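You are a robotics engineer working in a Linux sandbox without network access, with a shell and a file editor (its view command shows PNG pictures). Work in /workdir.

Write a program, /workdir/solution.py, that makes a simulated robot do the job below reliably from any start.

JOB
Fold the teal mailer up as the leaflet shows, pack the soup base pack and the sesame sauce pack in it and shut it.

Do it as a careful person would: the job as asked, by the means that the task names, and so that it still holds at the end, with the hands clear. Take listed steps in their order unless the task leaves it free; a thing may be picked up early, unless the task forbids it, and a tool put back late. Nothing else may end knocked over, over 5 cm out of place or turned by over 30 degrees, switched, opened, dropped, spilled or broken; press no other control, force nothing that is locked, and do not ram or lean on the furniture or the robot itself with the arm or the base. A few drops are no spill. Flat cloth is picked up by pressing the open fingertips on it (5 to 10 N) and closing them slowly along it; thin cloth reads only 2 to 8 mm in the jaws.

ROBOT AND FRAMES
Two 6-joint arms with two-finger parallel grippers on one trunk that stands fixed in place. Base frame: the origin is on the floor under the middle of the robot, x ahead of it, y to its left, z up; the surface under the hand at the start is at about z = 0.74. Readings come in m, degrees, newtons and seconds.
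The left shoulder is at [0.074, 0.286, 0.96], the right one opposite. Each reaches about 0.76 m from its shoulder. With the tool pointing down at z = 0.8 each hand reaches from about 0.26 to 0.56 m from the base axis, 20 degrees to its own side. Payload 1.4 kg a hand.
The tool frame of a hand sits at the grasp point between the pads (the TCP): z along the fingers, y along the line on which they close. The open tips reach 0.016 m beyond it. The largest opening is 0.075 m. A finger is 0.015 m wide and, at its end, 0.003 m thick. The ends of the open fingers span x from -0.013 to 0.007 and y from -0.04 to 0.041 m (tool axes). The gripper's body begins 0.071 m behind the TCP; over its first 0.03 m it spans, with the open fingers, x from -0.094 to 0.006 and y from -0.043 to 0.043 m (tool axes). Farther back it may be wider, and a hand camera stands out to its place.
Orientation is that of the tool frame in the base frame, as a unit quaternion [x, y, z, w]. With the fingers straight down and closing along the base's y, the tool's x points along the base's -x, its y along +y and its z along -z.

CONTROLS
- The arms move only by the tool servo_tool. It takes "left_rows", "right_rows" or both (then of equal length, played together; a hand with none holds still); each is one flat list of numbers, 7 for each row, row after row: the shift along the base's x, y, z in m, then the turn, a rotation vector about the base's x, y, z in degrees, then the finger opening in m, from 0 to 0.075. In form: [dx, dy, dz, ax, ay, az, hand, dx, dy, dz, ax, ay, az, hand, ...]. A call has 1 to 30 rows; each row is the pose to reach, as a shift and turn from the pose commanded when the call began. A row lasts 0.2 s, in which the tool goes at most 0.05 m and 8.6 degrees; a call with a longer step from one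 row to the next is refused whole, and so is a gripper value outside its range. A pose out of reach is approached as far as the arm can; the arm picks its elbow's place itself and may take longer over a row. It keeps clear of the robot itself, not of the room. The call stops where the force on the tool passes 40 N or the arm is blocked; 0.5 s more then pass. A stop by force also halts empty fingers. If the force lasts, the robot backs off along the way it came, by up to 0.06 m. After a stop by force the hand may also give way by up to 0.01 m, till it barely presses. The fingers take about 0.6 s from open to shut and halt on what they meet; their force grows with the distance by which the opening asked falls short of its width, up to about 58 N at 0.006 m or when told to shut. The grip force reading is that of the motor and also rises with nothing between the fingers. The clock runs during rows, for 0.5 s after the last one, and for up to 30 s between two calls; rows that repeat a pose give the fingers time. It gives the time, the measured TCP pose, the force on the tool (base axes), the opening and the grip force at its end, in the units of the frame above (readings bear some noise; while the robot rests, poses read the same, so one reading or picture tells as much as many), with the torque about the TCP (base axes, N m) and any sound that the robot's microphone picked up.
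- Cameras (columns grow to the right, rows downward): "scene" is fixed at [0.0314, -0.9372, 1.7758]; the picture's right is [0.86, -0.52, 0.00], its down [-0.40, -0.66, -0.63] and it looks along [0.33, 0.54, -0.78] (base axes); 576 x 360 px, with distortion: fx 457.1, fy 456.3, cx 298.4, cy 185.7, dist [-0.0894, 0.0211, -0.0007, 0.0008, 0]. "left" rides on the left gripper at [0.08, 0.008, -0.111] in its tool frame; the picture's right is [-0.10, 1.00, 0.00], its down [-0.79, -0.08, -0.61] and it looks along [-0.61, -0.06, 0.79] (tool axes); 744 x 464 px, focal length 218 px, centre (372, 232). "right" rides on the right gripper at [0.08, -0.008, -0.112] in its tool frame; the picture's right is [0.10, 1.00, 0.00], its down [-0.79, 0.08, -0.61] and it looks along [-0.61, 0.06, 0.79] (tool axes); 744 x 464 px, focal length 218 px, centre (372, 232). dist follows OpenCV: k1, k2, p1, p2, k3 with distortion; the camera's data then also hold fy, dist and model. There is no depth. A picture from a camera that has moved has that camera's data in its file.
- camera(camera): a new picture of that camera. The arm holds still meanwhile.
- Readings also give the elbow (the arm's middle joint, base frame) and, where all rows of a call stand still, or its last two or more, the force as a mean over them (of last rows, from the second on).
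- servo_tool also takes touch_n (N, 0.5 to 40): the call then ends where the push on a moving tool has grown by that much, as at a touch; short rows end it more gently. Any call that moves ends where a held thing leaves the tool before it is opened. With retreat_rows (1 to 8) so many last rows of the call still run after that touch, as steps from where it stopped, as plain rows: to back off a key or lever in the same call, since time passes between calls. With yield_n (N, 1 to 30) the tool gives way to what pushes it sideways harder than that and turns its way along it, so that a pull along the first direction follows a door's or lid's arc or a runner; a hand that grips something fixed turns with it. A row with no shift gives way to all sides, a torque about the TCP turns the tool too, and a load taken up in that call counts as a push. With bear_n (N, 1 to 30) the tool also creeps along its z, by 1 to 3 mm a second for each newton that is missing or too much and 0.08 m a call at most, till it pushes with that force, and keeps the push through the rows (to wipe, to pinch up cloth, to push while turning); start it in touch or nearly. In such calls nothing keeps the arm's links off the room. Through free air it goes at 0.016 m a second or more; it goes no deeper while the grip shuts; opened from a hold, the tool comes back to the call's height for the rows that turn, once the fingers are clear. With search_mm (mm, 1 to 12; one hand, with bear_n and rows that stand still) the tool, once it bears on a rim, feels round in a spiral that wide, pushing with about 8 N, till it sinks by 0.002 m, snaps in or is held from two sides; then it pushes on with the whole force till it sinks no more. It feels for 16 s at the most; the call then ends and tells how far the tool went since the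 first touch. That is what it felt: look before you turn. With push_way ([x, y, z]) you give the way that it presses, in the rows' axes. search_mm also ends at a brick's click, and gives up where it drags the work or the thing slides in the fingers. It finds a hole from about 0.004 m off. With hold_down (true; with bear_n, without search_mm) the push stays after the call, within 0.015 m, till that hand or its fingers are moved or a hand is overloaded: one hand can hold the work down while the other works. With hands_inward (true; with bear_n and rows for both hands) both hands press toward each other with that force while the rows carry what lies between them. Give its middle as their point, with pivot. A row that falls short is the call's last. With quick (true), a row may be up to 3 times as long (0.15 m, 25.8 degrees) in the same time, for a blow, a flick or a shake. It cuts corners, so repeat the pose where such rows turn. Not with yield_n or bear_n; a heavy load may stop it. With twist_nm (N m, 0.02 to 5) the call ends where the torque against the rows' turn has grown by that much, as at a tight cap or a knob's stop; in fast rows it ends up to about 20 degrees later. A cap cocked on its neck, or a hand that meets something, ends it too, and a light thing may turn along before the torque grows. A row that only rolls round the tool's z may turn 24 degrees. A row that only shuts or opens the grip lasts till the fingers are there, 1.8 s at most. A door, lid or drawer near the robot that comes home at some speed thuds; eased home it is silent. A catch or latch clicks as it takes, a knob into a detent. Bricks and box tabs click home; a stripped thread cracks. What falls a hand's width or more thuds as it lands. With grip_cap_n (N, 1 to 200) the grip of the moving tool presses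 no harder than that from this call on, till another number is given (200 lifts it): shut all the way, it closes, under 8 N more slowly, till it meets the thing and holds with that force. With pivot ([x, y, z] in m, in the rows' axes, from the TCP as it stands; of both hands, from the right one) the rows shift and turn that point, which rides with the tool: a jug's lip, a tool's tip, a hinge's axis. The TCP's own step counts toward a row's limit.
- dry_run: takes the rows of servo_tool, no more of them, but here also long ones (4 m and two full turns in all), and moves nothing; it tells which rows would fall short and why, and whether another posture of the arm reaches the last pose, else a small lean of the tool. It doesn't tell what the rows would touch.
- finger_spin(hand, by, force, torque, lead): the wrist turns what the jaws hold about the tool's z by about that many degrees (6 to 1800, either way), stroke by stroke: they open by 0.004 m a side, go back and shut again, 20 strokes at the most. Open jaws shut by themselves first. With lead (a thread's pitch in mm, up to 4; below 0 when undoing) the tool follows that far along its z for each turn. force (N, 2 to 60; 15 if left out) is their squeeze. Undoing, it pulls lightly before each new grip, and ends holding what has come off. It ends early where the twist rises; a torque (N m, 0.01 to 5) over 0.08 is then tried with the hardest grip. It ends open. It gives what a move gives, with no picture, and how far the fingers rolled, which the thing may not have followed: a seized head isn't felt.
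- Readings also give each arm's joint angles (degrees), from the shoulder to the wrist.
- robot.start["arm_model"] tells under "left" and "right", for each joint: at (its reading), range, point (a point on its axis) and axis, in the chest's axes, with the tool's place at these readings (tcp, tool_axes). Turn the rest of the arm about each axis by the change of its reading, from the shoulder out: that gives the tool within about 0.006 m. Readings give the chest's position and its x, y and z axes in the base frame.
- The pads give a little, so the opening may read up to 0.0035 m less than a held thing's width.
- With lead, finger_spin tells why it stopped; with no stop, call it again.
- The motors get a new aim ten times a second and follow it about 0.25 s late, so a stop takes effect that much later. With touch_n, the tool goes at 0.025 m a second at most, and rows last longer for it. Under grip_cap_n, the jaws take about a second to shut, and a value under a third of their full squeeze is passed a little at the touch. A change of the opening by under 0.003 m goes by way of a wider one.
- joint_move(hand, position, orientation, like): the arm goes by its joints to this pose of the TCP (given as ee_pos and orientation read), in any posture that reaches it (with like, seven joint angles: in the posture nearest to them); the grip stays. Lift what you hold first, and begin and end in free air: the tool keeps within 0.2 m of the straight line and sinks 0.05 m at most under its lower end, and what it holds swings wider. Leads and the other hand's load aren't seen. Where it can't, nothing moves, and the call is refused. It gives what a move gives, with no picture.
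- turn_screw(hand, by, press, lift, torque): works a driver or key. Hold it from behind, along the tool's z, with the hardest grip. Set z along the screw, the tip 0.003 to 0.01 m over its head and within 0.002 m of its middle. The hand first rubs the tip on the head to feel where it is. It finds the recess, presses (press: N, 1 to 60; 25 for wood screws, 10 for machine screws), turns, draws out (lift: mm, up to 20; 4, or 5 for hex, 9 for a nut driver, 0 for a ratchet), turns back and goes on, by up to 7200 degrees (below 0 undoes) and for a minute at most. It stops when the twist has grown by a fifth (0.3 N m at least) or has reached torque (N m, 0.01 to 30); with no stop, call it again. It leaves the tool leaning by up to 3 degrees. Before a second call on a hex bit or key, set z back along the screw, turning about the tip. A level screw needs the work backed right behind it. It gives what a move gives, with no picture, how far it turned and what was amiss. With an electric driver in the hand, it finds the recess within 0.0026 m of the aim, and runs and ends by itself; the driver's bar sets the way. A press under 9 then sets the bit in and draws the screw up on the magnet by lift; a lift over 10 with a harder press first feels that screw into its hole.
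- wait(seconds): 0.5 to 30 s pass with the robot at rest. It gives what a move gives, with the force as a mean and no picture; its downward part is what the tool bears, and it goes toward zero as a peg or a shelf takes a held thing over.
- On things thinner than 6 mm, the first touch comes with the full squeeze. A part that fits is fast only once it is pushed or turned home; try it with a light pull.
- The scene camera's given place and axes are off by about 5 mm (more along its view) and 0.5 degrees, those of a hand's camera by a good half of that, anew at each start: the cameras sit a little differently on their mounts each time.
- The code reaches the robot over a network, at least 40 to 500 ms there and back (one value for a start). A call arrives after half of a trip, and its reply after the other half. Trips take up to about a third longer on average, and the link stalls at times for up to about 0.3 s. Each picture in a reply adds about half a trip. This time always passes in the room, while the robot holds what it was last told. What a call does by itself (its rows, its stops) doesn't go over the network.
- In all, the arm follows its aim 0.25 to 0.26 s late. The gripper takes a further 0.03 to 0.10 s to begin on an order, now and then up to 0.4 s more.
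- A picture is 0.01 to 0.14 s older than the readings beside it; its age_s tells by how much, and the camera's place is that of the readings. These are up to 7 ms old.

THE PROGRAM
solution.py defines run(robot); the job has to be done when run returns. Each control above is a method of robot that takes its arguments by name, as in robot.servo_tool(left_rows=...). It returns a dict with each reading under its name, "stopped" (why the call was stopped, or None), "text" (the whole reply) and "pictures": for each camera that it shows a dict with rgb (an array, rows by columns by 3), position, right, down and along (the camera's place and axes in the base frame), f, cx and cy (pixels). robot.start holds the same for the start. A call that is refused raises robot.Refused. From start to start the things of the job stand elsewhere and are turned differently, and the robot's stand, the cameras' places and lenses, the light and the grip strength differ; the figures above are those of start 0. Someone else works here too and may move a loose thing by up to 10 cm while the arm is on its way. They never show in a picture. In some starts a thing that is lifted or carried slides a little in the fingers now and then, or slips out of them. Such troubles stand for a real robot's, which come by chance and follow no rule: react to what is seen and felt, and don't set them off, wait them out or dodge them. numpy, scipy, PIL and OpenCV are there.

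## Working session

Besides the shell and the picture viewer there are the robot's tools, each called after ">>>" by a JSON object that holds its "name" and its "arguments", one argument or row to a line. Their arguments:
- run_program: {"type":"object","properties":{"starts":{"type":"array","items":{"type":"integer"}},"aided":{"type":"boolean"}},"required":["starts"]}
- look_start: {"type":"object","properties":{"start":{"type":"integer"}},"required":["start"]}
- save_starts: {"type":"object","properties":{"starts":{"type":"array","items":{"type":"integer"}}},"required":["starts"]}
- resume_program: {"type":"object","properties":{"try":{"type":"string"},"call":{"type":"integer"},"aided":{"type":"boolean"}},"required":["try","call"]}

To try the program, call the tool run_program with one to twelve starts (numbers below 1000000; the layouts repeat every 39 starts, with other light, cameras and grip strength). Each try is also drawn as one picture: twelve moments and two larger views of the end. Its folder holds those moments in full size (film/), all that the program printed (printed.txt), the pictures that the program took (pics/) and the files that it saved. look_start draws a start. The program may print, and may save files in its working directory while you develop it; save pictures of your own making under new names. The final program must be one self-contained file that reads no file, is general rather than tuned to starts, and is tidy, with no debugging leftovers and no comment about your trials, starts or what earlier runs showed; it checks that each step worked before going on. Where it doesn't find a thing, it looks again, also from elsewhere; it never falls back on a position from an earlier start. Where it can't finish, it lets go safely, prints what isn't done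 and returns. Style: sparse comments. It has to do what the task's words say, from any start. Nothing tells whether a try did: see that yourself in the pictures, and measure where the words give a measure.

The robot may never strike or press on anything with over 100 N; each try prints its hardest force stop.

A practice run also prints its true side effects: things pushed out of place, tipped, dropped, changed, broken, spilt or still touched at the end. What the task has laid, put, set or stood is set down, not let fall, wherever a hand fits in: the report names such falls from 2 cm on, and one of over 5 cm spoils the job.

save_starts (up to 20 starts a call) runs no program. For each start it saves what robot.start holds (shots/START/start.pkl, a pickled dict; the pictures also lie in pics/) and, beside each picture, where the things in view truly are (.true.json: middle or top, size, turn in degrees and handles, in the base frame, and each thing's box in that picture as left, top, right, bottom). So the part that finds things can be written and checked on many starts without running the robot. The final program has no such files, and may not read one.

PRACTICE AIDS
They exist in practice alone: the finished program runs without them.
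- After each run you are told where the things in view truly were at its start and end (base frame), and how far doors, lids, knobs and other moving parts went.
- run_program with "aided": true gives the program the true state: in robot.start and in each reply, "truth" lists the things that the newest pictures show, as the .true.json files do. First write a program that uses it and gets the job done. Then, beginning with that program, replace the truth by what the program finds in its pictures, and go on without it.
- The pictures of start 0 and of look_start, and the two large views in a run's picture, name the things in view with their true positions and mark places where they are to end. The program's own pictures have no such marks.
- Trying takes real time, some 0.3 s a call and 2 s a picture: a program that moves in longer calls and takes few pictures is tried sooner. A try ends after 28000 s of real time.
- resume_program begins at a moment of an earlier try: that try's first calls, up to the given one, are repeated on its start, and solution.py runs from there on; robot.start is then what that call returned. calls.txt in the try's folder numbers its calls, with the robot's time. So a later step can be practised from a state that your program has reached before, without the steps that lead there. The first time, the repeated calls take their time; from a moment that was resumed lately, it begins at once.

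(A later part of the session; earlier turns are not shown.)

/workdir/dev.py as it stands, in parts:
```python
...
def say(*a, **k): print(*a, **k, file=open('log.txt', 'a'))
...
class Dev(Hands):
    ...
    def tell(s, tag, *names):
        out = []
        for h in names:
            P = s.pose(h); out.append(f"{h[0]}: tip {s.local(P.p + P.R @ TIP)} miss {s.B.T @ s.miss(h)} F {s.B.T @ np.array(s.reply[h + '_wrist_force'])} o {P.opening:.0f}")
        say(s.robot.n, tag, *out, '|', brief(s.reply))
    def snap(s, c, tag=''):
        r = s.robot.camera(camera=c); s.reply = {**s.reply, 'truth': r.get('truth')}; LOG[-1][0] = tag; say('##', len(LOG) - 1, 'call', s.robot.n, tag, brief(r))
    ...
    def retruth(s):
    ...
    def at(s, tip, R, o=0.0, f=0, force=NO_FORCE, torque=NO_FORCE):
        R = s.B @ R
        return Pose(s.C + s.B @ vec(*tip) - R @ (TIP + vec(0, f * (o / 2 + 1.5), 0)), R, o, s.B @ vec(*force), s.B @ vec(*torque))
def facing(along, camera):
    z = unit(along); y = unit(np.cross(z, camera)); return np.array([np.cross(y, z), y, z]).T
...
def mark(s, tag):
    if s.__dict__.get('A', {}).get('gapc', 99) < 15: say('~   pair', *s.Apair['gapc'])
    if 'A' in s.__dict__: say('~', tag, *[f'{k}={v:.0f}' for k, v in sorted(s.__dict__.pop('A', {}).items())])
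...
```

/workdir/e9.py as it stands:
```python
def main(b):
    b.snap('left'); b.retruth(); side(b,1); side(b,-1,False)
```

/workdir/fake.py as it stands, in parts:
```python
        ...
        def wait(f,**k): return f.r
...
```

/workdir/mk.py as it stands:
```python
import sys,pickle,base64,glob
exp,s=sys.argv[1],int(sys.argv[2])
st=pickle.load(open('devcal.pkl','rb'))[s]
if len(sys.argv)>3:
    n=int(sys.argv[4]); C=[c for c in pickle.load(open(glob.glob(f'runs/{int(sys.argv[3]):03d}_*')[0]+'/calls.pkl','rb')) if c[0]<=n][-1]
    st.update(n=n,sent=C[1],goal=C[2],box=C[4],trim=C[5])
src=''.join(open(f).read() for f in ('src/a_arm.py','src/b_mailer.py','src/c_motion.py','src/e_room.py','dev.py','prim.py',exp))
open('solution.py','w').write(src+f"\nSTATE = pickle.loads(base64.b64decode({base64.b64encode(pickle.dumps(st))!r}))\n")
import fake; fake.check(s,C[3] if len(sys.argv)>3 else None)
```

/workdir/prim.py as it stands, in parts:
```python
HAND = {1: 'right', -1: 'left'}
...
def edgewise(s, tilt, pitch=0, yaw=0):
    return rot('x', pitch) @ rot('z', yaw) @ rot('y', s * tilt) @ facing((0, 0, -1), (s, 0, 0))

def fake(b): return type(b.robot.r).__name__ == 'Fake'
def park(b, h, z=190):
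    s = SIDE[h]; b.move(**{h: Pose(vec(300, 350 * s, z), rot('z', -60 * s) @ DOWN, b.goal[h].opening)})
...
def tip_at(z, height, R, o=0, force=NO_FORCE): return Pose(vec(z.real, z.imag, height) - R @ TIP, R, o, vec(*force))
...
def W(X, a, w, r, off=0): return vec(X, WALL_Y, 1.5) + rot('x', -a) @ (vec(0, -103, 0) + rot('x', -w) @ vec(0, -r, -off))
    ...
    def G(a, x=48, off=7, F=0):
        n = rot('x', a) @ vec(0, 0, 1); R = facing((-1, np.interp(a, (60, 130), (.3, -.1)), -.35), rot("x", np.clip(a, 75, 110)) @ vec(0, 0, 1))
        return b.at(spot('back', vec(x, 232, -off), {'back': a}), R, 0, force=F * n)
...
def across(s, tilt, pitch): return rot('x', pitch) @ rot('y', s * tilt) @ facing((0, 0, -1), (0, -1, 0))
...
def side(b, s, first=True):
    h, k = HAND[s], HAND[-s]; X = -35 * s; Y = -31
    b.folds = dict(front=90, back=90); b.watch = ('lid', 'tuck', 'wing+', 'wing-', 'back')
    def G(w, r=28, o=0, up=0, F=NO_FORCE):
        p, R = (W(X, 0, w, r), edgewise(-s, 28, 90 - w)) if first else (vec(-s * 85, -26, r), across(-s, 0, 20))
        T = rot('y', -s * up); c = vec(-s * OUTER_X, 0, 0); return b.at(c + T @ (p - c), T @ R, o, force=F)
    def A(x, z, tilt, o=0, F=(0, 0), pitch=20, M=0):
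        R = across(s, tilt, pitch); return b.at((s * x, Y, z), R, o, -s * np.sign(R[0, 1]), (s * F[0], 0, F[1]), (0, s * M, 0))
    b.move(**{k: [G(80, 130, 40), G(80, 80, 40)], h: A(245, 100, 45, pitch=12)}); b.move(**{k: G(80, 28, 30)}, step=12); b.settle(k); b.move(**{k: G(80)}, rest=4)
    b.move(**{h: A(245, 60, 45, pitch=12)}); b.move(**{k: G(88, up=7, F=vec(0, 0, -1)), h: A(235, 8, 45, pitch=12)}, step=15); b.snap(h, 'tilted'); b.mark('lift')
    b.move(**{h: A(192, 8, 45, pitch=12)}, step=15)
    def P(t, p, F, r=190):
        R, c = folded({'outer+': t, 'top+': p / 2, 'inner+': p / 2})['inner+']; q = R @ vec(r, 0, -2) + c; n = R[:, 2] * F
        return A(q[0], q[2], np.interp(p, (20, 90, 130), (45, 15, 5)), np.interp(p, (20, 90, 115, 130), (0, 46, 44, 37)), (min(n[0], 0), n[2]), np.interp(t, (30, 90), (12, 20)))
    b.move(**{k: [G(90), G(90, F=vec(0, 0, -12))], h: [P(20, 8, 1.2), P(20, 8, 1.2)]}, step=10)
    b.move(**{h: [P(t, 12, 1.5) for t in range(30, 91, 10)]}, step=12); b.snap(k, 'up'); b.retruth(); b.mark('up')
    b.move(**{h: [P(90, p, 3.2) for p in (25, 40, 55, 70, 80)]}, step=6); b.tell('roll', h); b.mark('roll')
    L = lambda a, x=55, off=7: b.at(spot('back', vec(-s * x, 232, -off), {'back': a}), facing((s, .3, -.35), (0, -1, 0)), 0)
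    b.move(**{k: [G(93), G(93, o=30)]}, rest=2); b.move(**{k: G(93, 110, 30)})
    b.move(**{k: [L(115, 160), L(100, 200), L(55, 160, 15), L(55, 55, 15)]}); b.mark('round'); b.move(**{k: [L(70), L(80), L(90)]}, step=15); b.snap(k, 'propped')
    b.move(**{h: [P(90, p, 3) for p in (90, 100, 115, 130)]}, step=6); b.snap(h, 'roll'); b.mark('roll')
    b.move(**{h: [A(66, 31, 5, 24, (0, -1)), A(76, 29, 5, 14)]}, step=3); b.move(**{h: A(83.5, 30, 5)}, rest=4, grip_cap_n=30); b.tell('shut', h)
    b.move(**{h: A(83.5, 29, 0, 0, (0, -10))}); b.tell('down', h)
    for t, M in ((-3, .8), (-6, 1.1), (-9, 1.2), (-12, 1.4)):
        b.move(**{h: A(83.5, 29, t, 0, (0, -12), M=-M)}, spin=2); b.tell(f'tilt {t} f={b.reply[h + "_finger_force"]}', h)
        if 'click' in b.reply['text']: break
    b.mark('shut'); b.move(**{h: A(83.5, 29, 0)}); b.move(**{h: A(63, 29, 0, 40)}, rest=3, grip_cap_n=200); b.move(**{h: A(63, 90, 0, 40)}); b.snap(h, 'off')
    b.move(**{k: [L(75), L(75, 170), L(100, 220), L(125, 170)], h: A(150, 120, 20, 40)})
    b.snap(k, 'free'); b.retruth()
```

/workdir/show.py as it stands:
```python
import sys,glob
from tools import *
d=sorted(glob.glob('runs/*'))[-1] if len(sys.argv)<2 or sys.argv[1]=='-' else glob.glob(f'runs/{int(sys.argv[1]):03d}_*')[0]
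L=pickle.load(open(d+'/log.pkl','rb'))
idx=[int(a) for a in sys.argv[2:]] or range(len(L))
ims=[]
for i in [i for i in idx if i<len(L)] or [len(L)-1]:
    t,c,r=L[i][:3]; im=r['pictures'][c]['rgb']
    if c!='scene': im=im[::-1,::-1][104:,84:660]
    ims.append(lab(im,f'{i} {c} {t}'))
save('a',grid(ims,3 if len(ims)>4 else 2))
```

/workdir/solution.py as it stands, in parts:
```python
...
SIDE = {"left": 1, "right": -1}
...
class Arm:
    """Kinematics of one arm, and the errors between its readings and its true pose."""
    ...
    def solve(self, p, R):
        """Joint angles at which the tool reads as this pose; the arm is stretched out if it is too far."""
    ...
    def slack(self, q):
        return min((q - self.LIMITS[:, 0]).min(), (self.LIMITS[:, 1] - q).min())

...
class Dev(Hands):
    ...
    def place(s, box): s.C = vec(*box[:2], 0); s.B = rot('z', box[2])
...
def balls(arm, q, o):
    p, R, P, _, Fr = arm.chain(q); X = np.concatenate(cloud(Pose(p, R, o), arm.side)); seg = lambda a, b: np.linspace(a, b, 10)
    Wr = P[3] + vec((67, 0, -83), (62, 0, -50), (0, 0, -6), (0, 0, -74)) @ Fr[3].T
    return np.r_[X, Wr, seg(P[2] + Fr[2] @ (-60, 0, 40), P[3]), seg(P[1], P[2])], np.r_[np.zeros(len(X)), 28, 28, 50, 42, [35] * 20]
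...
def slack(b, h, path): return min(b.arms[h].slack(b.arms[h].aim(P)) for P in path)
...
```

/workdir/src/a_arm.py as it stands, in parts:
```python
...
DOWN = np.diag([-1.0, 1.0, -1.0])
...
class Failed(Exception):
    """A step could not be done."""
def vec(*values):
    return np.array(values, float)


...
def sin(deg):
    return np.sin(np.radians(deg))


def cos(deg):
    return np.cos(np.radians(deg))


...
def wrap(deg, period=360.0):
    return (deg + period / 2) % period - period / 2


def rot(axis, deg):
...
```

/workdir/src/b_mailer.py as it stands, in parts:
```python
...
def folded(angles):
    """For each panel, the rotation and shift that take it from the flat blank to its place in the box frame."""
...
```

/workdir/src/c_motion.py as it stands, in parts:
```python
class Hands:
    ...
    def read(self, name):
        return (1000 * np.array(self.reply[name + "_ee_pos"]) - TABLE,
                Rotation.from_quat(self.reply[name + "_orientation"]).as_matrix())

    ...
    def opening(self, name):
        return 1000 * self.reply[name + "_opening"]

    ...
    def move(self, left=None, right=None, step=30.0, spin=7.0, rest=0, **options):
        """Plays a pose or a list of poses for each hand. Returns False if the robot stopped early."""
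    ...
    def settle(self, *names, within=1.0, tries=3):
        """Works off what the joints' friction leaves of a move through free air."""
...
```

```bash
cd /workdir && python3 - <<'E'
s=open('prim.py').read()
s=s.replace("def P(t, p, F, r=190):\n","def P(t, p, F):\n        r = np.interp(t, (30, 90), (190, 197))\n")
s=s.replace("np.interp(p, (20, 90, 130), (45, 15, 5)), np.interp(p, (20, 90, 115, 130), (0, 46, 44, 37)), (min(n[0], 0), n[2])","np.interp(p, (20, 90, 130, 160), (45, 15, 5, 1)), np.interp(p, (20, 90, 115, 130, 145, 160), (0, 54, 51, 44, 36, 25)), (min(n[0], 0), n[2] if p < 90 else np.interp(p, (90, 130), (-3, -4.5)))")
i=s.index("    b.move(**{h: [P(90, p, 3) for p in (90, 100, 115, 130)]}"); j=s.index("    b.move(**{k: [L(75), L(75, 170), L(100, 220), L(125, 170)]")
s=s[:i]+'''    b.move(**{h: [P(90, p, 3) for p in (90, 100, 115, 130, 145, 160)]}, step=6); b.snap(h, 'roll'); b.tell('rolled', h); b.mark('roll')
    C = lambda t, F=0, M=0, o=0: b.at((s * 85, Y, 18), across(s, t, 20), o, 0, (0, 0, -F), (0, -s * M, 0))
    b.move(**{h: C(1, 2)}, rest=4, step=3); b.tell('shut', h)
    for t in (5, 0, 6):
        if b.opening(h) > 11: b.move(**{h: C(t)}, rest=2, spin=2); b.tell('rock', h)
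    if b.opening(h) > 11: raise Failed('jam')
    done = 'click' in b.reply['text']
    b.move(**{h: C(0, 8)}, grip_cap_n=20); b.tell('down', h)
    for t, M in ((-3, .6), (-6, .9), (-9, 1.0), (-12, 1.2)):
        if done: break
        b.move(**{h: C(t, 10, M)}, spin=2); b.tell(f'tilt {t} f={b.reply[h + "_finger_force"]}', h)
        done = 'click' in b.reply['text']
    if not done and not fake(b): raise Failed('no click')
    b.mark('shut'); b.move(**{h: C(0)}); b.move(**{h: C(0, o=36)}, rest=3, grip_cap_n=200); b.move(**{h: A(63, 90, 0, 40)}); b.snap(h, 'off')
'''+s[j:]
open('prim.py','w').write(s)
E
cat > ll <<'E'
#!/bin/sh
cd /workdir; cat $(ls -d runs/* | tail -1)/log.txt | sed -E 's/ +/ /g; s/\[ /[/g; s/ (lbe|lfe|rbe|rfe)=(8[3-9]|90)//g'; [ $# -gt 0 ] && python3 show.py - "$@"; true
E
python3 mk.py e9.py 38 49 186 | grep -v '^~ \(lift\|up\)'
```

```text
~ roll gap=27 gapc=53 r:lid=14 r:tuck=12 r:wing+=11 rbody=121 rcam=125 roff=-11 rslack=38 rx=200
~ round gap=27 gapc=23 l:tuck=12 lbody=92 lcam=79 loff=-46 lslack=19 lx=253
~ roll gap=84 gapc=75 l:tuck=-1 lbody=128 lcam=146 loff=-0 lslack=32 lx=512 r:lid=14 r:tuck=13 r:wing+=9 rbody=91 rcam=94 roff=-15 rslack=44 rx=191
~ shut gap=50 gapc=58 r:lid=12 r:wing+=14 rbody=78 rcam=85 roff=-40 rslack=48 rx=170
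~ roll gap=77 gapc=67 l:lid=14 l:tuck=12 l:wing-=11 lbody=121 lcam=125 loff=-14 lslack=44 lx=201
~ round gap=77 gapc=67 r:lid=9 r:tuck=9 r:wing+=9 rbody=98 rcam=100 roff=-27 rslack=16 rx=187
~ roll gap=83 gapc=90 l:lid=14 l:tuck=13 l:wing-=9 lbody=91 lcam=94 loff=-19 lslack=54 lx=178 r:tuck=-1 rbody=128 rcam=146 roff=-0 rslack=26 rx=492
~ shut gap=50 gapc=77 l:lid=12 l:wing-=14 lbody=78 lcam=85 loff=-51 lslack=51 lx=165
fake ok
```

>>> {"name": "resume_program", "arguments": {
  "try": "049_start38",
  "call": 186,
  "aided": true
}}

```text
start 38: the program ran to its end; ended at 438 s after 26 calls; force stops 0; side effects: kit box right roll is still touched; kit box right inner is still touched; kit box flap is still touched; picture: runs/054_start38/film.png
truly, at the start (base frame, m): teal mailer middle [0.376, -0.141, 0.741], turned -92.0 degrees; soup base pack middle [0.367, 0.159, 0.748], turned 19.0 degrees; teal mailer inside top [0.38, -0.141, 0.743], turned -92.0 degrees; sesame sauce pack middle [0.517, 0.159, 0.748], turned 48.0 degrees; teal mailer right front ear middle [0.292, -0.245, 0.741], turned to -0.0 degrees (shut 90.0, open 0.0); teal mailer right outer wall middle [0.371, -0.259, 0.741], turned to -0.0 degrees (shut 90.0, open 0.0); teal mailer front wall middle [0.295, -0.137, 0.741], turned to 0.0 degrees (shut 90.0, open 0.0); teal mailer right wall top middle [0.37, -0.291, 0.741], turned to -0.0 degrees (shut 90.0, open 0.0); teal mailer right inner wall middle [0.368, -0.323, 0.741], turned to -0.0 degrees (shut 90.0, open 0.0); teal mailer right back ear middle [0.451, -0.251, 0.741], turned to 0.0 degrees (shut 90.0, open 0.0); teal mailer back wall middle [0.457, -0.144, 0.741], turned to -0.0 degrees (shut 90.0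, open 0.0); teal mailer left front ear middle [0.301, -0.03, 0.741], turned to -0.0 degrees (shut 90.0, open 0.0); teal mailer left outer wall middle [0.381, -0.023, 0.741], turned to -0.0 degrees (shut 90.0, open 0.0); teal mailer right lid wing middle [0.532, -0.246, 0.741], turned to 0.0 degrees (shut 90.0, open 0.0); teal mailer left back ear middle [0.46, -0.036, 0.741], turned to 0.0 degrees (shut 90.0, open 0.0); teal mailer lid middle [0.536, -0.147, 0.741], turned to -0.0 degrees (shut 90.0, open 0.0)
truly, at the end (base frame, m): teal mailer middle [0.39, -0.026, 0.745], turned -94.0 degrees; teal mailer inside top [0.394, -0.026, 0.747], turned -94.0 degrees; sesame sauce pack middle [0.492, 0.253, 0.748], turned -1.0 degrees; teal mailer right wall top middle [0.385, -0.112, 0.8], turned to 98.1 degrees (shut 90.0, open 0.0); teal mailer right inner wall middle [0.387, -0.081, 0.795], turned to 3.5 degrees (shut 90.0, open 0.0); teal mailer right front ear middle [0.354, -0.11, 0.771], turned to 89.7 degrees (shut 90.0, open 0.0); teal mailer right outer wall middle [0.384, -0.115, 0.771], turned to 90.3 degrees (shut 90.0, open 0.0); teal mailer tuck flap middle [0.427, -0.036, 0.929], turned to 0.9 degrees (shut 90.0, open 0.0); teal mailer left lid wing middle [0.441, 0.065, 0.858], turned to 0.4 degrees (shut 90.0, open 0.0); teal mailer right back ear middle [0.413, -0.114, 0.769], turned to 89.8 degrees (shut 90.0, open 0.0); teal mailer right lid wing middle [0.428, -0.132, 0.85], turned to 0.2 degrees (shut 90.0, open 0.0); teal mailer front wall middle [0.337, -0.023, 0.774], turned to 85.6 degrees (shut 90.0, open 0.0); teal mailer lid middle [0.435, -0.033, 0.854], turned to 4.4 degrees (shut 90.0, open 0.0); teal mailer back wall middle [0.441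, -0.03, 0.775], turned to 91.3 degrees (shut 90.0, open 0.0); teal mailer left back ear middle [0.424, 0.058, 0.776], turned to 83.3 degrees (shut 90.0, open 0.0); teal mailer left front ear middle [0.365, 0.062, 0.779], turned to 84.8 degrees (shut 90.0, open 0.0)
truly, parts that move: teal mailer right front ear turns from 90 (shut) to 0 (open) degrees: -0 at the start, -0 to 90.5 on the way, 89.7 at the end; teal mailer right outer wall turns from 90 (shut) to 0 (open) degrees: -0 at the start, -0 to 90.5 on the way, 90.3 at the end; teal mailer front wall turns from 90 (shut) to 0 (open) degrees: 0 at the start, 0 to 89.7 on the way, 85.6 at the end; teal mailer right wall top turns from 90 (shut) to 0 (open) degrees: -0 at the start, -0 to 98.1 on the way, 98.1 at the end; teal mailer right inner wall turns from 90 (shut) to 0 (open) degrees: -0 at the start, -0 to 13 on the way, 3.5 at the end; teal mailer right back ear turns from 90 (shut) to 0 (open) degrees: 0 at the start, 0 to 93.2 on the way, 89.8 at the end; teal mailer back wall turns from 90 (shut) to 0 (open) degrees: -0 at the start, -0 to 91.3 on the way, 91.3 at the end; teal mailer left front ear turns from 90 (shut) to 0 (open) degrees: -0 at the start, -0 to 85 on the way, 84.8 at the end
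```

```bash
cd /workdir && ./ll
```

```text
## 0 call 187 box=[373,-42,741],-93,0 bw=64 fw=74
box [373.3 -42.1] -93.1
## 1 call 194 tilted box=[373,-40,752],-94,7 bw=65 fw=87 low=7
## 2 call 198 up box=[375,-40,742],-94,0 bw=65 fw=90 riw=6 row=87 rwt=7
box [374.6 -40.4] -93.7
199 roll r: tip [61.4 -25.7 75.4] miss [-4.5 2.5 6.5] F [2.2 -2.3 5. ] o 46 | box=[375,-40,741],-94,0 bw=65 fw=90 rbe=93 riw=13 row=90 rwt=57
## 3 call 204 propped box=[376,-37,741],-94,0 bw=89 fw=84 riw=10 row=87 rwt=63
## 4 call 206 roll box=[382,-33,741],-95,0 bw=89 fw=84 l=4 riw=4 row=90 rwt=90
206 rolled r: tip [63.8 -18.1 60.7] miss [-14.1 12.8 38.3] F [3.6 -8. 31.3] o 25 | box=[382,-33,741],-95,0 bw=89 fw=84 l=4 riw=4 row=90 rwt=90
207 shut r: tip [68.8 -9.4 59.1] miss [-16.2 21.6 41.1] F [2.9 -7. 29.1] o 0 | box=[390,-26,741],-94,0 bw=91 fw=84 l=6 riw=4 row=90 rwt=92
208 down r: tip [69.1 -8.6 59.1] miss [-15.9 22.4 41.1] F [4.1 -7.6 36.3] o 0 | box=[390,-26,741],-94,0 bw=91 fw=84 l=6 riw=4 row=90 rwt=94
209 tilt -3 f=39.5 r: tip [69.2 -7.8 59.3] miss [-15.8 23.2 41.3] F [1.6 -9.3 35.5] o 0 | box=[390,-25,741],-94,0 bw=91 fw=85 l=5 riw=4 row=90 rwt=95
210 tilt -6 f=39.5 r: tip [68.6 -7.9 59.3] miss [-16.4 23.1 41.3] F [-1.2 -6.7 33.4] o 0 | box=[390,-25,742],-94,0 bw=91 fw=85 l=5 riw=4 row=90 rwt=96
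211 tilt -9 f=39.6 r: tip [68.8 -7.8 59. ] miss [-16.2 23.2 41. ] F [-1.9 -6.8 32.2] o 0 | box=[390,-26,742],-94,0 bw=91 fw=85 l=5 riw=4 row=90 rwt=97
212 tilt -12 f=40.0 r: tip [70.2 -7.3 59.3] miss [-14.8 23.7 41.3] F [-1.7 -6.4 30.1] o 0 | box=[390,-26,744],-94,2 bw=91 fw=86 l=5 riw=4 row=90 rwt=98
EXC
File "solution.py", line 707, in main
b.snap('left'); b.retruth(); side(b,1); side(b,-1,False)
File "solution.py", line 702, in side
if not done and not fake(b): raise Failed('no click')
<run_path>.Failed: no click
```

```bash
cd /workdir && python3 - <<'E'
s=open('prim.py').read()
s=s.replace("np.interp(p, (20, 90, 115, 130, 145, 160), (0, 54, 51, 44, 36, 25))","np.interp(p, (12, 60, 90, 115, 130, 145, 160), (0, 72, 68, 56, 46, 36, 25))")
s=s.replace("    if b.opening(h) > 11: raise Failed('jam')","    if not 7 < b.opening(h) < 11 and not fake(b): raise Failed('jam')")
open('prim.py','w').write(s)
E
python3 mk.py e9.py 38 49 186 | grep -v '^~ \(lift\|up\|shut\)'
```

```text
~ roll gap=27 gapc=53 r:lid=14 r:tuck=12 r:wing+=11 rbody=117 rcam=121 roff=-11 rslack=38 rx=198
~ round gap=27 gapc=23 l:tuck=12 lbody=92 lcam=79 loff=-46 lslack=19 lx=253
~ roll gap=84 gapc=75 l:tuck=-1 lbody=128 lcam=146 loff=-0 lslack=32 lx=512 r:lid=14 r:tuck=14 r:wing+=9 rbody=91 rcam=94 roff=-15 rslack=44 rx=191
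~ roll gap=77 gapc=67 l:lid=14 l:tuck=12 l:wing-=11 lbody=117 lcam=121 loff=-14 lslack=44 lx=203
~ round gap=77 gapc=67 r:lid=9 r:tuck=9 r:wing+=9 rbody=98 rcam=100 roff=-27 rslack=16 rx=187
~ roll gap=83 gapc=90 l:lid=14 l:tuck=14 l:wing-=9 lbody=91 lcam=94 loff=-19 lslack=54 lx=178 r:tuck=-1 rbody=128 rcam=146 roff=-0 rslack=26 rx=492
fake ok
```

>>> {"name": "resume_program", "arguments": {
  "try": "049_start38",
  "call": 186,
  "aided": true
}}

```text
start 38: the program ran to its end; ended at 502 s after 63 calls; force stops 0; side effects: none; picture: runs/055_start38/film.png
truly, at the start (base frame, m): teal mailer middle [0.376, -0.141, 0.741], turned -92.0 degrees; soup base pack middle [0.367, 0.159, 0.748], turned 19.0 degrees; teal mailer inside top [0.38, -0.141, 0.743], turned -92.0 degrees; sesame sauce pack middle [0.517, 0.159, 0.748], turned 48.0 degrees; teal mailer right front ear middle [0.292, -0.245, 0.741], turned to -0.0 degrees (shut 90.0, open 0.0); teal mailer right outer wall middle [0.371, -0.259, 0.741], turned to -0.0 degrees (shut 90.0, open 0.0); teal mailer front wall middle [0.295, -0.137, 0.741], turned to 0.0 degrees (shut 90.0, open 0.0); teal mailer right wall top middle [0.37, -0.291, 0.741], turned to -0.0 degrees (shut 90.0, open 0.0); teal mailer right inner wall middle [0.368, -0.323, 0.741], turned to -0.0 degrees (shut 90.0, open 0.0); teal mailer right back ear middle [0.451, -0.251, 0.741], turned to 0.0 degrees (shut 90.0, open 0.0); teal mailer back wall middle [0.457, -0.144, 0.741], turned to -0.0 degrees (shut 90.0, open 0.0); teal mailer left front ear middle [0.301, -0.03, 0.741], turned to -0.0 degrees (shut 90.0, open 0.0); teal mailer left outer wall middle [0.381, -0.023, 0.741], turned to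 -0.0 degrees (shut 90.0, open 0.0); teal mailer right lid wing middle [0.532, -0.246, 0.741], turned to 0.0 degrees (shut 90.0, open 0.0); teal mailer left back ear middle [0.46, -0.036, 0.741], turned to 0.0 degrees (shut 90.0, open 0.0); teal mailer lid middle [0.536, -0.147, 0.741], turned to -0.0 degrees (shut 90.0, open 0.0)
truly, at the end (base frame, m): teal mailer middle [0.372, -0.039, 0.741], turned -96.0 degrees; soup base pack middle [0.299, 0.255, 0.748], turned 0.0 degrees; teal mailer inside top [0.376, -0.039, 0.743], turned -96.0 degrees; sesame sauce pack middle [0.492, 0.253, 0.748], turned -1.0 degrees; teal mailer left wall top middle [0.381, 0.046, 0.801], turned to 80.1 degrees (shut 90.0, open 0.0); teal mailer left lid wing middle [0.435, 0.053, 0.851], turned to 0.4 degrees (shut 90.0, open 0.0); teal mailer left front ear middle [0.349, 0.049, 0.772], turned to 89.4 degrees (shut 90.0, open 0.0); teal mailer left outer wall middle [0.381, 0.049, 0.771], turned to 89.6 degrees (shut 90.0, open 0.0); teal mailer right lid wing middle [0.414, -0.143, 0.851], turned to 0.1 degrees (shut 90.0, open 0.0); teal mailer left inner wall middle [0.381, 0.042, 0.773], turned to 99.1 degrees (shut 90.0, open 0.0); teal mailer right wall top middle [0.363, -0.124, 0.801], turned to 78.3 degrees (shut 90.0, open 0.0); teal mailer left back ear middle [0.411, 0.042, 0.77], turned to 89.4 degrees (shut 90.0, open 0.0); teal mailer right front ear middle [0.33, -0.12, 0.772], turned to 89.4 degrees (shut 90.0, open 0.0); teal mailer right outer wall middle [0.362, -0.127, 0.771], turned to 89.6 degrees (shut 90.0, open 0.0); teal mailer right inner wall middle [0.363, -0.12, 0.773], turned to 100.9 degrees (shut 90.0, open 0.0); teal mailer lid middle [0.425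, -0.045, 0.85], turned to 1.5 degrees (shut 90.0, open 0.0)
truly, parts that move: teal mailer right front ear turns from 90 (shut) to 0 (open) degrees: -0 at the start, -0 to 90 on the way, 89.4 at the end; teal mailer right outer wall turns from 90 (shut) to 0 (open) degrees: -0 at the start, -0 to 90.4 on the way, 89.6 at the end; teal mailer front wall turns from 90 (shut) to 0 (open) degrees: 0 at the start, 0 to 89.6 on the way, 82.9 at the end; teal mailer right wall top turns from 90 (shut) to 0 (open) degrees: -0 at the start, -0 to 92.8 on the way, 78.3 at the end; teal mailer right inner wall turns from 90 (shut) to 0 (open) degrees: -0 at the start, -0 to 112.5 on the way, 100.9 at the end; teal mailer right back ear turns from 90 (shut) to 0 (open) degrees: 0 at the start, 0 to 91.9 on the way, 89.4 at the end; teal mailer back wall turns from 90 (shut) to 0 (open) degrees: -0 at the start, -0 to 89 on the way, 88.3 at the end; teal mailer left front ear turns from 90 (shut) to 0 (open) degrees: -0 at the start, -0 to 90 on the way, 89.4 at the end
```

```bash
cd /workdir && ./ll
```

```text
## 0 call 187 box=[373,-42,741],-93,0 bw=64 fw=74
box [373.3 -42.1] -93.1
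## 1 call 194 tilted box=[373,-41,752],-94,7 bw=64 fw=88 low=7
## 2 call 198 up box=[375,-40,742],-94,0 bw=64 fw=90 riw=6 row=87 rwt=7
box [374.6 -40.4] -93.7
199 roll r: tip [75.5 -26.4 64.5] miss [-1.3 0.5 -0.8] F [1.4 -1.1 1.2] o 70 | box=[375,-40,741],-94,0 bw=64 fw=90 rbe=92 riw=14 row=89 rwt=64
## 3 call 204 propped box=[375,-40,742],-95,0 bw=88 fw=84 l=2 riw=13 row=87 rwt=69
## 4 call 206 roll box=[372,-44,741],-93,0 bw=87 fw=84 l=2 riw=71 row=89 rwt=92
206 rolled r: tip [81.8 -32.9 18. ] miss [3.9 -2. -4.3] F [4.1 -2.7 5.3] o 24 | box=[372,-44,741],-93,0 bw=87 fw=84 l=2 riw=71 row=89 rwt=92
207 shut r: tip [83.6 -31.4 17.7] miss [-1.4 -0.4 -0.3] F [-1. 0. 1.8] o 8 | box=[375,-37,743],-94,1 bw=88 fw=84 l=2 riw=112 row=90 rwt=68
208 down r: tip [82.5 -30.3 18.8] miss [-2.5 0.7 0.8] F [0.6 -1.6 9.3] o 9 | box=[375,-37,743],-94,1 bw=88 fw=84 l=2 riw=112 row=90 rwt=68
209 tilt -3 f=23.4 r: tip [83.1 -30. 18.8] miss [-1.9 1. 0.8] F [1.6 -4.3 10.7] o 9 | box=[376,-38,741],-94,0 bw=89 fw=84 l=2 riw=110 row=90 rwt=70
210 tilt -6 f=22.1 r: tip [82.1 -30.6 18.7] miss [-2.9 0.4 0.7] F [1.4 -1.5 11.8] o 10 | box=[376,-38,742],-94,0 bw=89 fw=84 l=2 riw=106 row=90 rwt=74
 !! 211 ['heard: click']
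211 tilt -9 f=21.3 r: tip [83.5 -30.5 18.6] miss [-1.5 0.5 0.6] F [1.6 -1.1 11.1] o 13 | box=[376,-38,741],-94,0 bw=89 fw=84 l=2 riw=101 row=90 rwt=80
## 5 call 215 off box=[375,-39,741],-93,0 bw=89 fw=84 riw=100 row=90 rwt=79
## 6 call 217 free box=[375,-39,741],-93,0 riw=100 row=90 rwt=79
box [375. -39.] -93.2
## 7 call 225 tilted box=[375,-40,752],-94,6 bw=89 fw=84 riw=101 row=90 rwt=79
## 8 call 229 up box=[374,-39,743],-94,1 fw=84 liw=6 low=87 lwt=7 riw=101 row=90 rwt=80
box [374.1 -39. ] -94.5
230 roll l: tip [-75.1 -31.1 62.3] miss [1.6 -4.2 -3. ] F [-0.2 -0.7 1.5] o 70 | box=[374,-39,741],-94,0 fw=84 liw=12 low=89 lwt=67 riw=101 row=90 rwt=79
## 9 call 235 propped box=[374,-39,742],-95,0 bw=89 fw=84 l=2 liw=11 low=88 lwt=70 rwt=78
## 10 call 237 roll box=[369,-32,742],-98,1 bw=89 fw=85 liw=65 low=89 lwt=96 rwt=78
237 rolled l: tip [-82.6 -36.4 17.7] miss [-4.7 -5.5 -4.6] F [-2. -2.8 2.8] o 25 | box=[369,-32,742],-98,1 bw=89 fw=85 liw=65 low=89 lwt=96 rwt=78
238 shut l: tip [-83.5 -34.8 17.4] miss [1.5 -3.8 -0.6] F [0.1 -1.9 3.1] o 8 | box=[373,-40,744],-96,1 bw=88 fw=83 liw=114 low=90 lwt=66 rwt=78
239 down l: tip [-80.7 -34.6 18.5] miss [4.3 -3.6 0.5] F [-1.3 -1. 6. ] o 8 | box=[373,-40,743],-95,1 bw=88 fw=83 l=2 liw=114 low=90 lwt=66 rwt=78
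240 tilt -3 f=35.2 l: tip [-81.1 -34.4 18.3] miss [3.9 -3.4 0.3] F [1.1 -0. 12.3] o 9 | box=[373,-40,742],-95,0 bw=88 fw=83 l=2 liw=112 low=90 lwt=68 rwt=78
241 tilt -6 f=21.5 l: tip [-81.3 -35.5 18.3] miss [3.7 -4.5 0.3] F [-0.9 0.1 11.3] o 10 | box=[373,-40,742],-95,0 bw=88 fw=83 l=2 liw=108 low=90 lwt=72 rwt=78
242 tilt -9 f=23.7 l: tip [-81.3 -36.6 17.5] miss [3.7 -5.6 -0.5] F [-1.6 -0.1 11.3] o 12 | box=[373,-40,742],-95,0 bw=88 fw=83 l=2 liw=103 low=90 lwt=77 rwt=78
 !! 243 ['heard: click']
243 tilt -12 f=22.7 l: tip [-83.6 -36.5 17.3] miss [1.4 -5.5 -0.7] F [-0.5 -0.5 11.9] o 15 | box=[373,-40,741],-95,0 bw=88 fw=83 l=2 liw=99 low=90 lwt=81 rwt=78
## 11 call 247 off box=[372,-39,741],-96,0 bw=88 fw=83 liw=99 low=90 lwt=80 rwt=78
## 12 call 249 free box=[372,-39,741],-96,0 liw=99 low=90 lwt=80 riw=101 row=90 rwt=78
box [371.7 -39. ] -96.1
```

```bash
cd /workdir && cat >> prim.py <<'E'
def pack_in(b, a, level):
    h = 'left'; z, yaw = a; rad = np.angle(z - complex(60, 300), deg=True); R = rot('z', rad + wrap(yaw - rad, 180)) @ rot('y', -8) @ DOWN
    b.folds = dict(front=85, back=89); b.watch = ('lid', 'tuck', 'wing+', 'wing-', 'back', 'front')
    b.move(left=tip_at(z, 120, R, 75)); b.move(left=tip_at(z, 50, R, 75)); b.move(left=tip_at(z, 5, R, 75), step=15); b.settle(h)
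    b.move(left=tip_at(z, 5, R, 0), rest=5, grip_cap_n=12); say('grip', b.opening(h))
    D = lambda z, o=0, y=1: b.at((0, y, z), edgewise(-1, 8, 6), o)
    b.move(left=[tip_at(z, 100, R), D(100, y=-25), D(75, y=-5)]); b.move(left=D(11 + 17 * level), step=10); b.tell('in', h)
    b.move(left=D(11 + 17 * level, 62), rest=3, grip_cap_n=200); b.move(left=[D(75, 62, -8), D(110, 62, -30)]); b.snap(h, 'packed'); b.mark('pack')
def overhand(s, dip): return facing((-s * cos(dip), 0, -sin(dip)), (0, 0, 1))
def hold_front(b, s, on=True):
    k = HAND[s]; G = lambda w, r=28, o=0, F=0: b.at(W(35 * s, 0, w, r), edgewise(s, 28, 90 - w), o, force=(0, 0, -F))
    if on: b.move(**{k: [G(80, 130, 40), G(83, 80, 40)]}); b.move(**{k: G(84, 28, 26)}, step=12); b.move(**{k: G(84)}, rest=4); b.move(**{k: G(84, F=12)})
    else: b.move(**{k: [G(84), G(84, o=26)]}, rest=2); b.move(**{k: [G(83, 90, 26), b.at((s * 170, -60, 130), edgewise(s, 28))]})
def tuck(b, s=1):
    h = HAND[s]; b.watch = ('lid', 'wing+', 'wing-')
    def T(t, o=0, out=0, M=0):
        R, c = folded(dict(back=88, lid=2, tuck=t))['tuck']; Rt = rot('x', t) @ overhand(s, 30)
        return b.at(R @ vec(s * 50, 240, 1.5) + c - out * Rt[:, 2], Rt, o, 0, (0, M * 7, 0), (M, 0, 0))
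    b.move(**{h: [T(45, 40, 110), T(0, 40, 70)]}); b.move(**{h: T(0, 40)}, step=15); b.move(**{h: T(0)}, rest=4); b.snap(h, 'tuck')
    b.move(**{h: [T(t, M=.2) for t in range(15, 121, 15)]}, spin=5); b.snap(h, 'bent'); b.tell('bent', h)
    b.move(**{h: [T(95, M=.1), T(72), T(72, 30)]}, rest=2); b.move(**{h: T(72, 30, 70)}); b.snap(h, 'free'); b.mark('tuck')
def tuck_over(b, s=1):
    h = HAND[s]; R = edgewise(s, 10); b.watch = ('wing+', 'wing-')
    def T(t, F=0):
        Rt, c = folded(dict(back=88, lid=2, tuck=t))['tuck']; p = Rt @ vec(s * 30, 245, -1) + c
        return b.at(p, R, max(58 - p[1] + max(0, 110 - t) * .4, 0) - 3, -np.sign(R[1, 1]), (0, 0, -F))
    b.move(**{h: [b.at((s * 140, 0, 220), across(s, 20, 0), 50), b.at((s * 60, 40, 220), R, 50), T(50)]})
    for l in ((70, 90, 110), (130, 150), (165,)): b.move(**{h: [T(t, 4 * sin(t)) for t in l]}, step=6); b.tell(f'over {l[-1]}', h)
    b.reply = b.robot.wait(seconds=10); b.move(**{h: [T(t) for t in (140, 110, 80, 50)] + [b.at((s * 140, 0, 220), across(s, 20, 0), 50)]}, step=15); b.snap(h, 'free'); b.mark('over')
def wing(b, s, upto=150):
    h = HAND[s]; R = overhand(s, 20); b.folds = dict(front=85, back=88, lid=2, tuck=100); b.watch = ('tuck',)
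    def T(e, F=0, dx=0):
        Rt, c = folded({'back': 88, 'lid': 2, 'wing+': e})['wing+']; p = Rt @ vec(112, 168, -np.interp(e, (0, 90), (5, 1))) + c; n = Rt[:, 2] * F
        return b.at(p * (s, 1, 1) + (s * dx, 0, 0), R, np.clip(55 - p[1] + max(0, 115 - e) * .4, 0, 75) * min(1, max(e, 0) / 30), -np.sign(R[1, 1]), (s * n[0], min(n[1], 0), 0))
    b.move(**{h: [b.at((s * 190, 20, 150), rot('x', 50) @ R), T(-30, 0, 50)]}); b.move(**{h: T(-30)}, step=15)
    for l in ((0, 15, 30, 45), (60, 75, 90), (105, 120), (135, upto)): b.move(**{h: [T(e, 3 * (e > 0)) for e in l]}, step=6); b.tell(f'wing {l[-1]}', h)
    b.snap(h, 'over'); b.reply = b.robot.wait(seconds=10); b.move(**{h: [T(120, 1.5), T(90), T(80, 0, 70), b.at((s * 190, 0, 150), rot('x', 60) @ R)]}, step=15); b.snap(h, 'free'); b.mark('wing')
E
cat > e9.py <<'E'
def main(b):
    b.snap('left'); b.retruth(); park(b,'right')
    pack_in(b,(complex(299,255),0),0); pack_in(b,(complex(492,253),-1),1); b.retruth()
    hold_front(b,-1); tuck(b); tuck_over(b); b.retruth(); wing(b,1); hold_front(b,-1,False); b.retruth(); hold_front(b,1); b.mark('hold'); wing(b,-1); hold_front(b,1,False); b.snap('right'); b.retruth()
E
python3 mk.py e9.py 38 55 249
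```

```text
~ pack gap=122 gapc=113 l:back=9 l:front=1 l:lid=5 l:tuck=-4 l:wing+=6 lbody=80 lcam=105 loff=-3 lslack=35 lx=174 rbody=143 rcam=157 roff=-2 rslack=17 rx=999
~ pack gap=122 gapc=113 l:back=13 l:front=9 l:lid=-1 l:tuck=-2 l:wing+=7 l:wing-=-1 lbody=80 lcam=105 loff=-0 lslack=31 lx=290
EXC
File "/workdir/solution.py", line 746, in main
hold_front(b,-1); tuck(b); tuck_over(b); b.retruth(); wing(b,1); hold_front(b,-1,False); b.retruth(); hold_front(b,1); b.mark('hold'); wing(b,-1); hold_front(b,1,False); 
File "/workdir/solution.py", line 725, in tuck
b.move(**{h: [T(t, M=.2) for t in range(15, 121, 15)]}, spin=5); b.snap(h, 'bent'); b.tell('bent', h)
File "/workdir/solution.py", line 277, in move
raise Failed(f"the {name} hand cannot reach {np.round(pose.p)} {np.round(q)}")
<run_path>.Failed: the right hand cannot reach [ 382. -105.  166.] [  7.  37. 152. -91.  45.  91.]
```

```bash
cd /workdir && sed -i 's/Rt = rot(.x., t) @ overhand(s, 30)/Rt = rot("x", t) @ overhand(s, 20)/; s/b.move(left=\[tip_at(z, 100, R), D(100, y=-25)/b.move(left=[tip_at(z, 100, R), V, D(100, y=-25)/; s/D(110, 62, -30)\])/D(100, 62, -30), V._replace(opening=62)])/; s/^    D = lambda z, o=0, y=1: .*/&; V = b.at((-190, -30, 100), edgewise(-1, 8, 6))/' prim.py && python3 mk.py e9.py 38 55 249
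```

```text
~ pack gap=121 gapc=112 l:back=9 l:front=1 l:lid=5 l:tuck=-4 l:wing+=6 lbody=80 lcam=105 loff=-3 lslack=35 lx=174 rbody=143 rcam=157 roff=-2 rslack=17 rx=999
~ pack gap=121 gapc=112 l:back=13 l:front=9 l:lid=5 l:tuck=-2 l:wing+=7 lbody=80 lcam=105 loff=-0 lslack=31 lx=290
EXC
File "/workdir/solution.py", line 746, in main
hold_front(b,-1); tuck(b); tuck_over(b); b.retruth(); wing(b,1); hold_front(b,-1,False); b.retruth(); hold_front(b,1); b.mark('hold'); wing(b,-1); hold_front(b,1,False); 
File "/workdir/solution.py", line 725, in tuck
b.move(**{h: [T(t, M=.2) for t in range(15, 121, 15)]}, spin=5); b.snap(h, 'bent'); b.tell('bent', h)
File "/workdir/solution.py", line 277, in move
raise Failed(f"the {name} hand cannot reach {np.round(pose.p)} {np.round(q)}")
<run_path>.Failed: the right hand cannot reach [ 384. -106.  163.] [  4.  43. 144. -93.  33.  90.]
```

```bash
cd /workdir && cat > lib.py <<'E'
import runpy
globals().update({k:v for k,v in runpy.run_path('/workdir/solution.py').items() if not k.startswith('__')})
class Bx(Dev):
    def __init__(s,box): s.place(box); s.arms={h:Arm(h) for h in SIDE}
E
python3 - <<'E'
from lib import *
for box in ((372,-39,-95),(400,-40,-90),(400,0,-90),(400,40,-90),(400,0,-110)):
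  b=Bx(box); a=b.arms['right']; out=[]
  for dip in (20,35,50,70,89):
    for cam in (1,-1):
        last=None
        for t in range(0,131,5):
            R,c=folded(dict(back=88,lid=2,tuck=t))['tuck']; Rt=rot('x',t)@facing((-cos(dip),0,-sin(dip)),(0,0,cam))
            P=b.at(R@vec(50,235,1.5)+c,Rt); q=a.solve(P.p,P.R)
            if a.slack(q)<2: break
            X,r=balls(a,q,0); last=t,int((X[:-20,0]-r[:-20]).min())
        out.append((dip,cam,last))
  print(box,*out)
E
```

```text
(372, -39, -95) (20, 1, (75, 228)) (20, -1, (70, 171)) (35, 1, (75, 201)) (35, -1, (70, 144)) (50, 1, (75, 163)) (50, -1, (75, 126)) (70, 1, (75, 132)) (70, -1, (80, 121)) (89, 1, None) (89, -1, (85, 134))
(400, -40, -90) (20, 1, (85, 269)) (20, -1, (75, 212)) (35, 1, (80, 245)) (35, -1, (75, 179)) (50, 1, (75, 208)) (50, -1, (75, 159)) (70, 1, (75, 169)) (70, -1, (80, 148)) (89, 1, (80, 149)) (89, -1, None)
(400, 0, -90) (20, 1, (85, 269)) (20, -1, (75, 214)) (35, 1, (80, 245)) (35, -1, (75, 183)) (50, 1, (80, 207)) (50, -1, (75, 164)) (70, 1, (80, 169)) (70, -1, (80, 153)) (89, 1, None) (89, -1, None)
(400, 40, -90) (20, 1, None) (20, -1, (75, 217)) (35, 1, None) (35, -1, (75, 187)) (50, 1, (80, 210)) (50, -1, (80, 165)) (70, 1, None) (70, -1, (85, 154)) (89, 1, None) (89, -1, None)
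(400, 0, -110) (20, 1, None) (20, -1, (65, 161)) (35, 1, None) (35, -1, (75, 141)) (50, 1, None) (50, -1, (80, 135)) (70, 1, None) (70, -1, (85, 144)) (89, 1, None) (89, -1, None)
```

```bash
cd /workdir && python3 - <<'E'
s=open('prim.py').read()
s=s.replace("for t in range(15, 121, 15)]","for t in (15, 30, 45, 60, 73)]").replace("[T(95, M=.1), T(72), T(72, 30)]","[T(55, M=.1), T(35), T(35, 30)]").replace("T(72, 30, 70)","T(35, 30, 70)")
s=s.replace("R, 50), T(50)]","R, 50), T(20)]").replace("for l in ((70, 90, 110), (130, 150), (165,))","for l in ((40, 55, 70), (90, 110), (130, 150), (165,))").replace("T(t, 4 * sin(t))","T(t, np.interp(t, (35, 75, 110, 165), (0, 5, 4.5, 1.5)))")
s=s.replace("D(75, y=-5)","D(75, y=-12)").replace("D(75, 62, -8)","D(75, 62, -13)").replace("b.at((0, y, z), edgewise(-1, 8, 6), o)","b.at((0, y, z), edgewise(-1, 8, 9), o)")
open('prim.py','w').write(s)
E
python3 mk.py e9.py 38 55 249
```

```text
~ pack gap=118 gapc=110 l:back=11 l:front=-1 l:lid=8 l:tuck=6 l:wing+=11 lbody=78 lcam=105 loff=-3 lslack=35 lx=174 rbody=143 rcam=157 roff=-2 rslack=17 rx=999
~ pack gap=118 gapc=110 l:front=5 l:lid=9 l:tuck=8 l:wing+=11 lbody=80 lcam=105 loff=-0 lslack=31 lx=283
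~ tuck gap=58 gapc=89 l:front=-0 lbody=89 lcam=79 loff=-61 lslack=51 lx=229 r:lid=12 r:wing+=-0 rbody=104 rcam=169 roff=-7 rslack=0 rx=249
~ over gap=-8 gapc=24 rbody=136 rcam=222 roff=-15 rslack=6 rx=382
~ wing gap=65 gapc=99 rbody=52 rcam=163 roff=-10 rslack=2 rx=273
~ hold gap=100 gapc=95 lbody=89 lcam=79 loff=-52 lslack=44 lx=233 rbody=87 rcam=79 roff=-49 rslack=9 rx=236
~ wing gap=65 gapc=77 lbody=52 lcam=148 loff=-10 lslack=3 lx=330
fake ok
```

```bash
cd /workdir && python3 - <<'E'
s=open('prim.py').read()
s=s.replace("45, 60, 73)]","45, 60, 71)]").replace('rot("x", t) @ overhand(s, 20)','rot("x", t) @ overhand(s, 27)').replace("R = edgewise(s, 10); b.watch","R = edgewise(s, 25); b.watch").replace("o=0, y=1: b.at((0, y, z)","o=0, y=3: b.at((0, y, z)")
open('prim.py','w').write(s)
E
python3 mk.py e9.py 38 55 249 | grep -v pack
```

```text
~ tuck gap=58 gapc=88 l:front=-0 lbody=89 lcam=79 loff=-61 lslack=51 lx=229 r:wing+=5 rbody=110 rcam=177 roff=-8 rslack=4 rx=349
~ over gap=2 gapc=36 rbody=152 rcam=186 roff=-18 rslack=17 rx=379
~ wing gap=65 gapc=99 rbody=52 rcam=163 roff=-10 rslack=2 rx=273
~ hold gap=100 gapc=95 lbody=89 lcam=79 loff=-52 lslack=44 lx=233 rbody=87 rcam=79 roff=-49 rslack=9 rx=236
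~ wing gap=65 gapc=77 lbody=52 lcam=148 loff=-10 lslack=3 lx=330
fake ok
```

>>> {"name": "resume_program", "arguments": {
  "try": "055_start38",
  "call": 249,
  "aided": true
}}

```text
start 38: the program ran to its end; ended at 684 s after 75 calls; force stops 0; side effects: none; picture: runs/056_start38/film.png
truly, at the start (base frame, m): teal mailer middle [0.376, -0.141, 0.741], turned -92.0 degrees; soup base pack middle [0.367, 0.159, 0.748], turned 19.0 degrees; teal mailer inside top [0.38, -0.141, 0.743], turned -92.0 degrees; sesame sauce pack middle [0.517, 0.159, 0.748], turned 48.0 degrees; teal mailer right front ear middle [0.292, -0.245, 0.741], turned to -0.0 degrees (shut 90.0, open 0.0); teal mailer right outer wall middle [0.371, -0.259, 0.741], turned to -0.0 degrees (shut 90.0, open 0.0); teal mailer front wall middle [0.295, -0.137, 0.741], turned to 0.0 degrees (shut 90.0, open 0.0); teal mailer right wall top middle [0.37, -0.291, 0.741], turned to -0.0 degrees (shut 90.0, open 0.0); teal mailer right inner wall middle [0.368, -0.323, 0.741], turned to -0.0 degrees (shut 90.0, open 0.0); teal mailer right back ear middle [0.451, -0.251, 0.741], turned to 0.0 degrees (shut 90.0, open 0.0); teal mailer back wall middle [0.457, -0.144, 0.741], turned to -0.0 degrees (shut 90.0, open 0.0); teal mailer left front ear middle [0.301, -0.03, 0.741], turned to -0.0 degrees (shut 90.0, open 0.0); teal mailer left outer wall middle [0.381, -0.023, 0.741], turned to -0.0 degrees (shut 90.0, open 0.0); teal mailer right lid wing middle [0.532, -0.246, 0.741], turned to 0.0 degrees (shut 90.0, open 0.0); teal mailer left back ear middle [0.46, -0.036, 0.741], turned to 0.0 degrees (shut 90.0, open 0.0); teal mailer lid middle [0.536, -0.147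, 0.741], turned to -0.0 degrees (shut 90.0, open 0.0)
truly, at the end (base frame, m): teal mailer middle [0.363, -0.035, 0.741], turned -97.0 degrees; soup base pack middle [0.363, -0.033, 0.751], turned -98.0 degrees; teal mailer inside top [0.367, -0.035, 0.743], turned -97.0 degrees; sesame sauce pack middle [0.359, -0.032, 0.768], turned -97.0 degrees; teal mailer left lid wing middle [0.415, 0.058, 0.85], turned to 12.3 degrees (shut 90.0, open 0.0); teal mailer right lid wing middle [0.392, -0.137, 0.85], turned to 14.4 degrees (shut 90.0, open 0.0); teal mailer right wall top middle [0.353, -0.119, 0.801], turned to 78.2 degrees (shut 90.0, open 0.0); teal mailer right front ear middle [0.321, -0.116, 0.772], turned to 89.4 degrees (shut 90.0, open 0.0); teal mailer left wall top middle [0.373, 0.05, 0.801], turned to 79.8 degrees (shut 90.0, open 0.0); teal mailer right outer wall middle [0.353, -0.123, 0.771], turned to 89.6 degrees (shut 90.0, open 0.0); teal mailer right inner wall middle [0.353, -0.116, 0.773], turned to 101.0 degrees (shut 90.0, open 0.0); teal mailer left outer wall middle [0.373, 0.053, 0.771], turned to 89.6 degrees (shut 90.0, open 0.0); teal mailer left inner wall middle [0.373, 0.046, 0.773], turned to 99.3 degrees (shut 90.0, open 0.0); teal mailer left front ear middle [0.341, 0.053, 0.772], turned to 89.4 degrees (shut 90.0, open 0.0); teal mailer tuck flap middle [0.388, -0.038, 0.92], turned to 33.0 degrees (shut 90.0, open 0.0); teal mailer lid middle [0.408, -0.04, 0.85], turned to 3.9 degrees (shut 90.0, open 0.0)
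truly, parts that move: teal mailer right front ear turns from 90 (shut) to 0 (open) degrees: -0 at the start, -0 to 90 on the way, 89.4 at the end; teal mailer right outer wall turns from 90 (shut) to 0 (open) degrees: -0 at the start, -0 to 90.4 on the way, 89.6 at the end; teal mailer front wall turns from 90 (shut) to 0 (open) degrees: 0 at the start, 0 to 91.3 on the way, 84.4 at the end; teal mailer right wall top turns from 90 (shut) to 0 (open) degrees: -0 at the start, -0 to 92.8 on the way, 78.2 at the end; teal mailer right inner wall turns from 90 (shut) to 0 (open) degrees: -0 at the start, -0 to 112.5 on the way, 101 at the end; teal mailer right back ear turns from 90 (shut) to 0 (open) degrees: 0 at the start, 0 to 91.9 on the way, 89.4 at the end; teal mailer back wall turns from 90 (shut) to 0 (open) degrees: -0 at the start, -0 to 91.3 on the way, 91.3 at the end; teal mailer left front ear turns from 90 (shut) to 0 (open) degrees: -0 at the start, -0 to 90 on the way, 89.4 at the end
```

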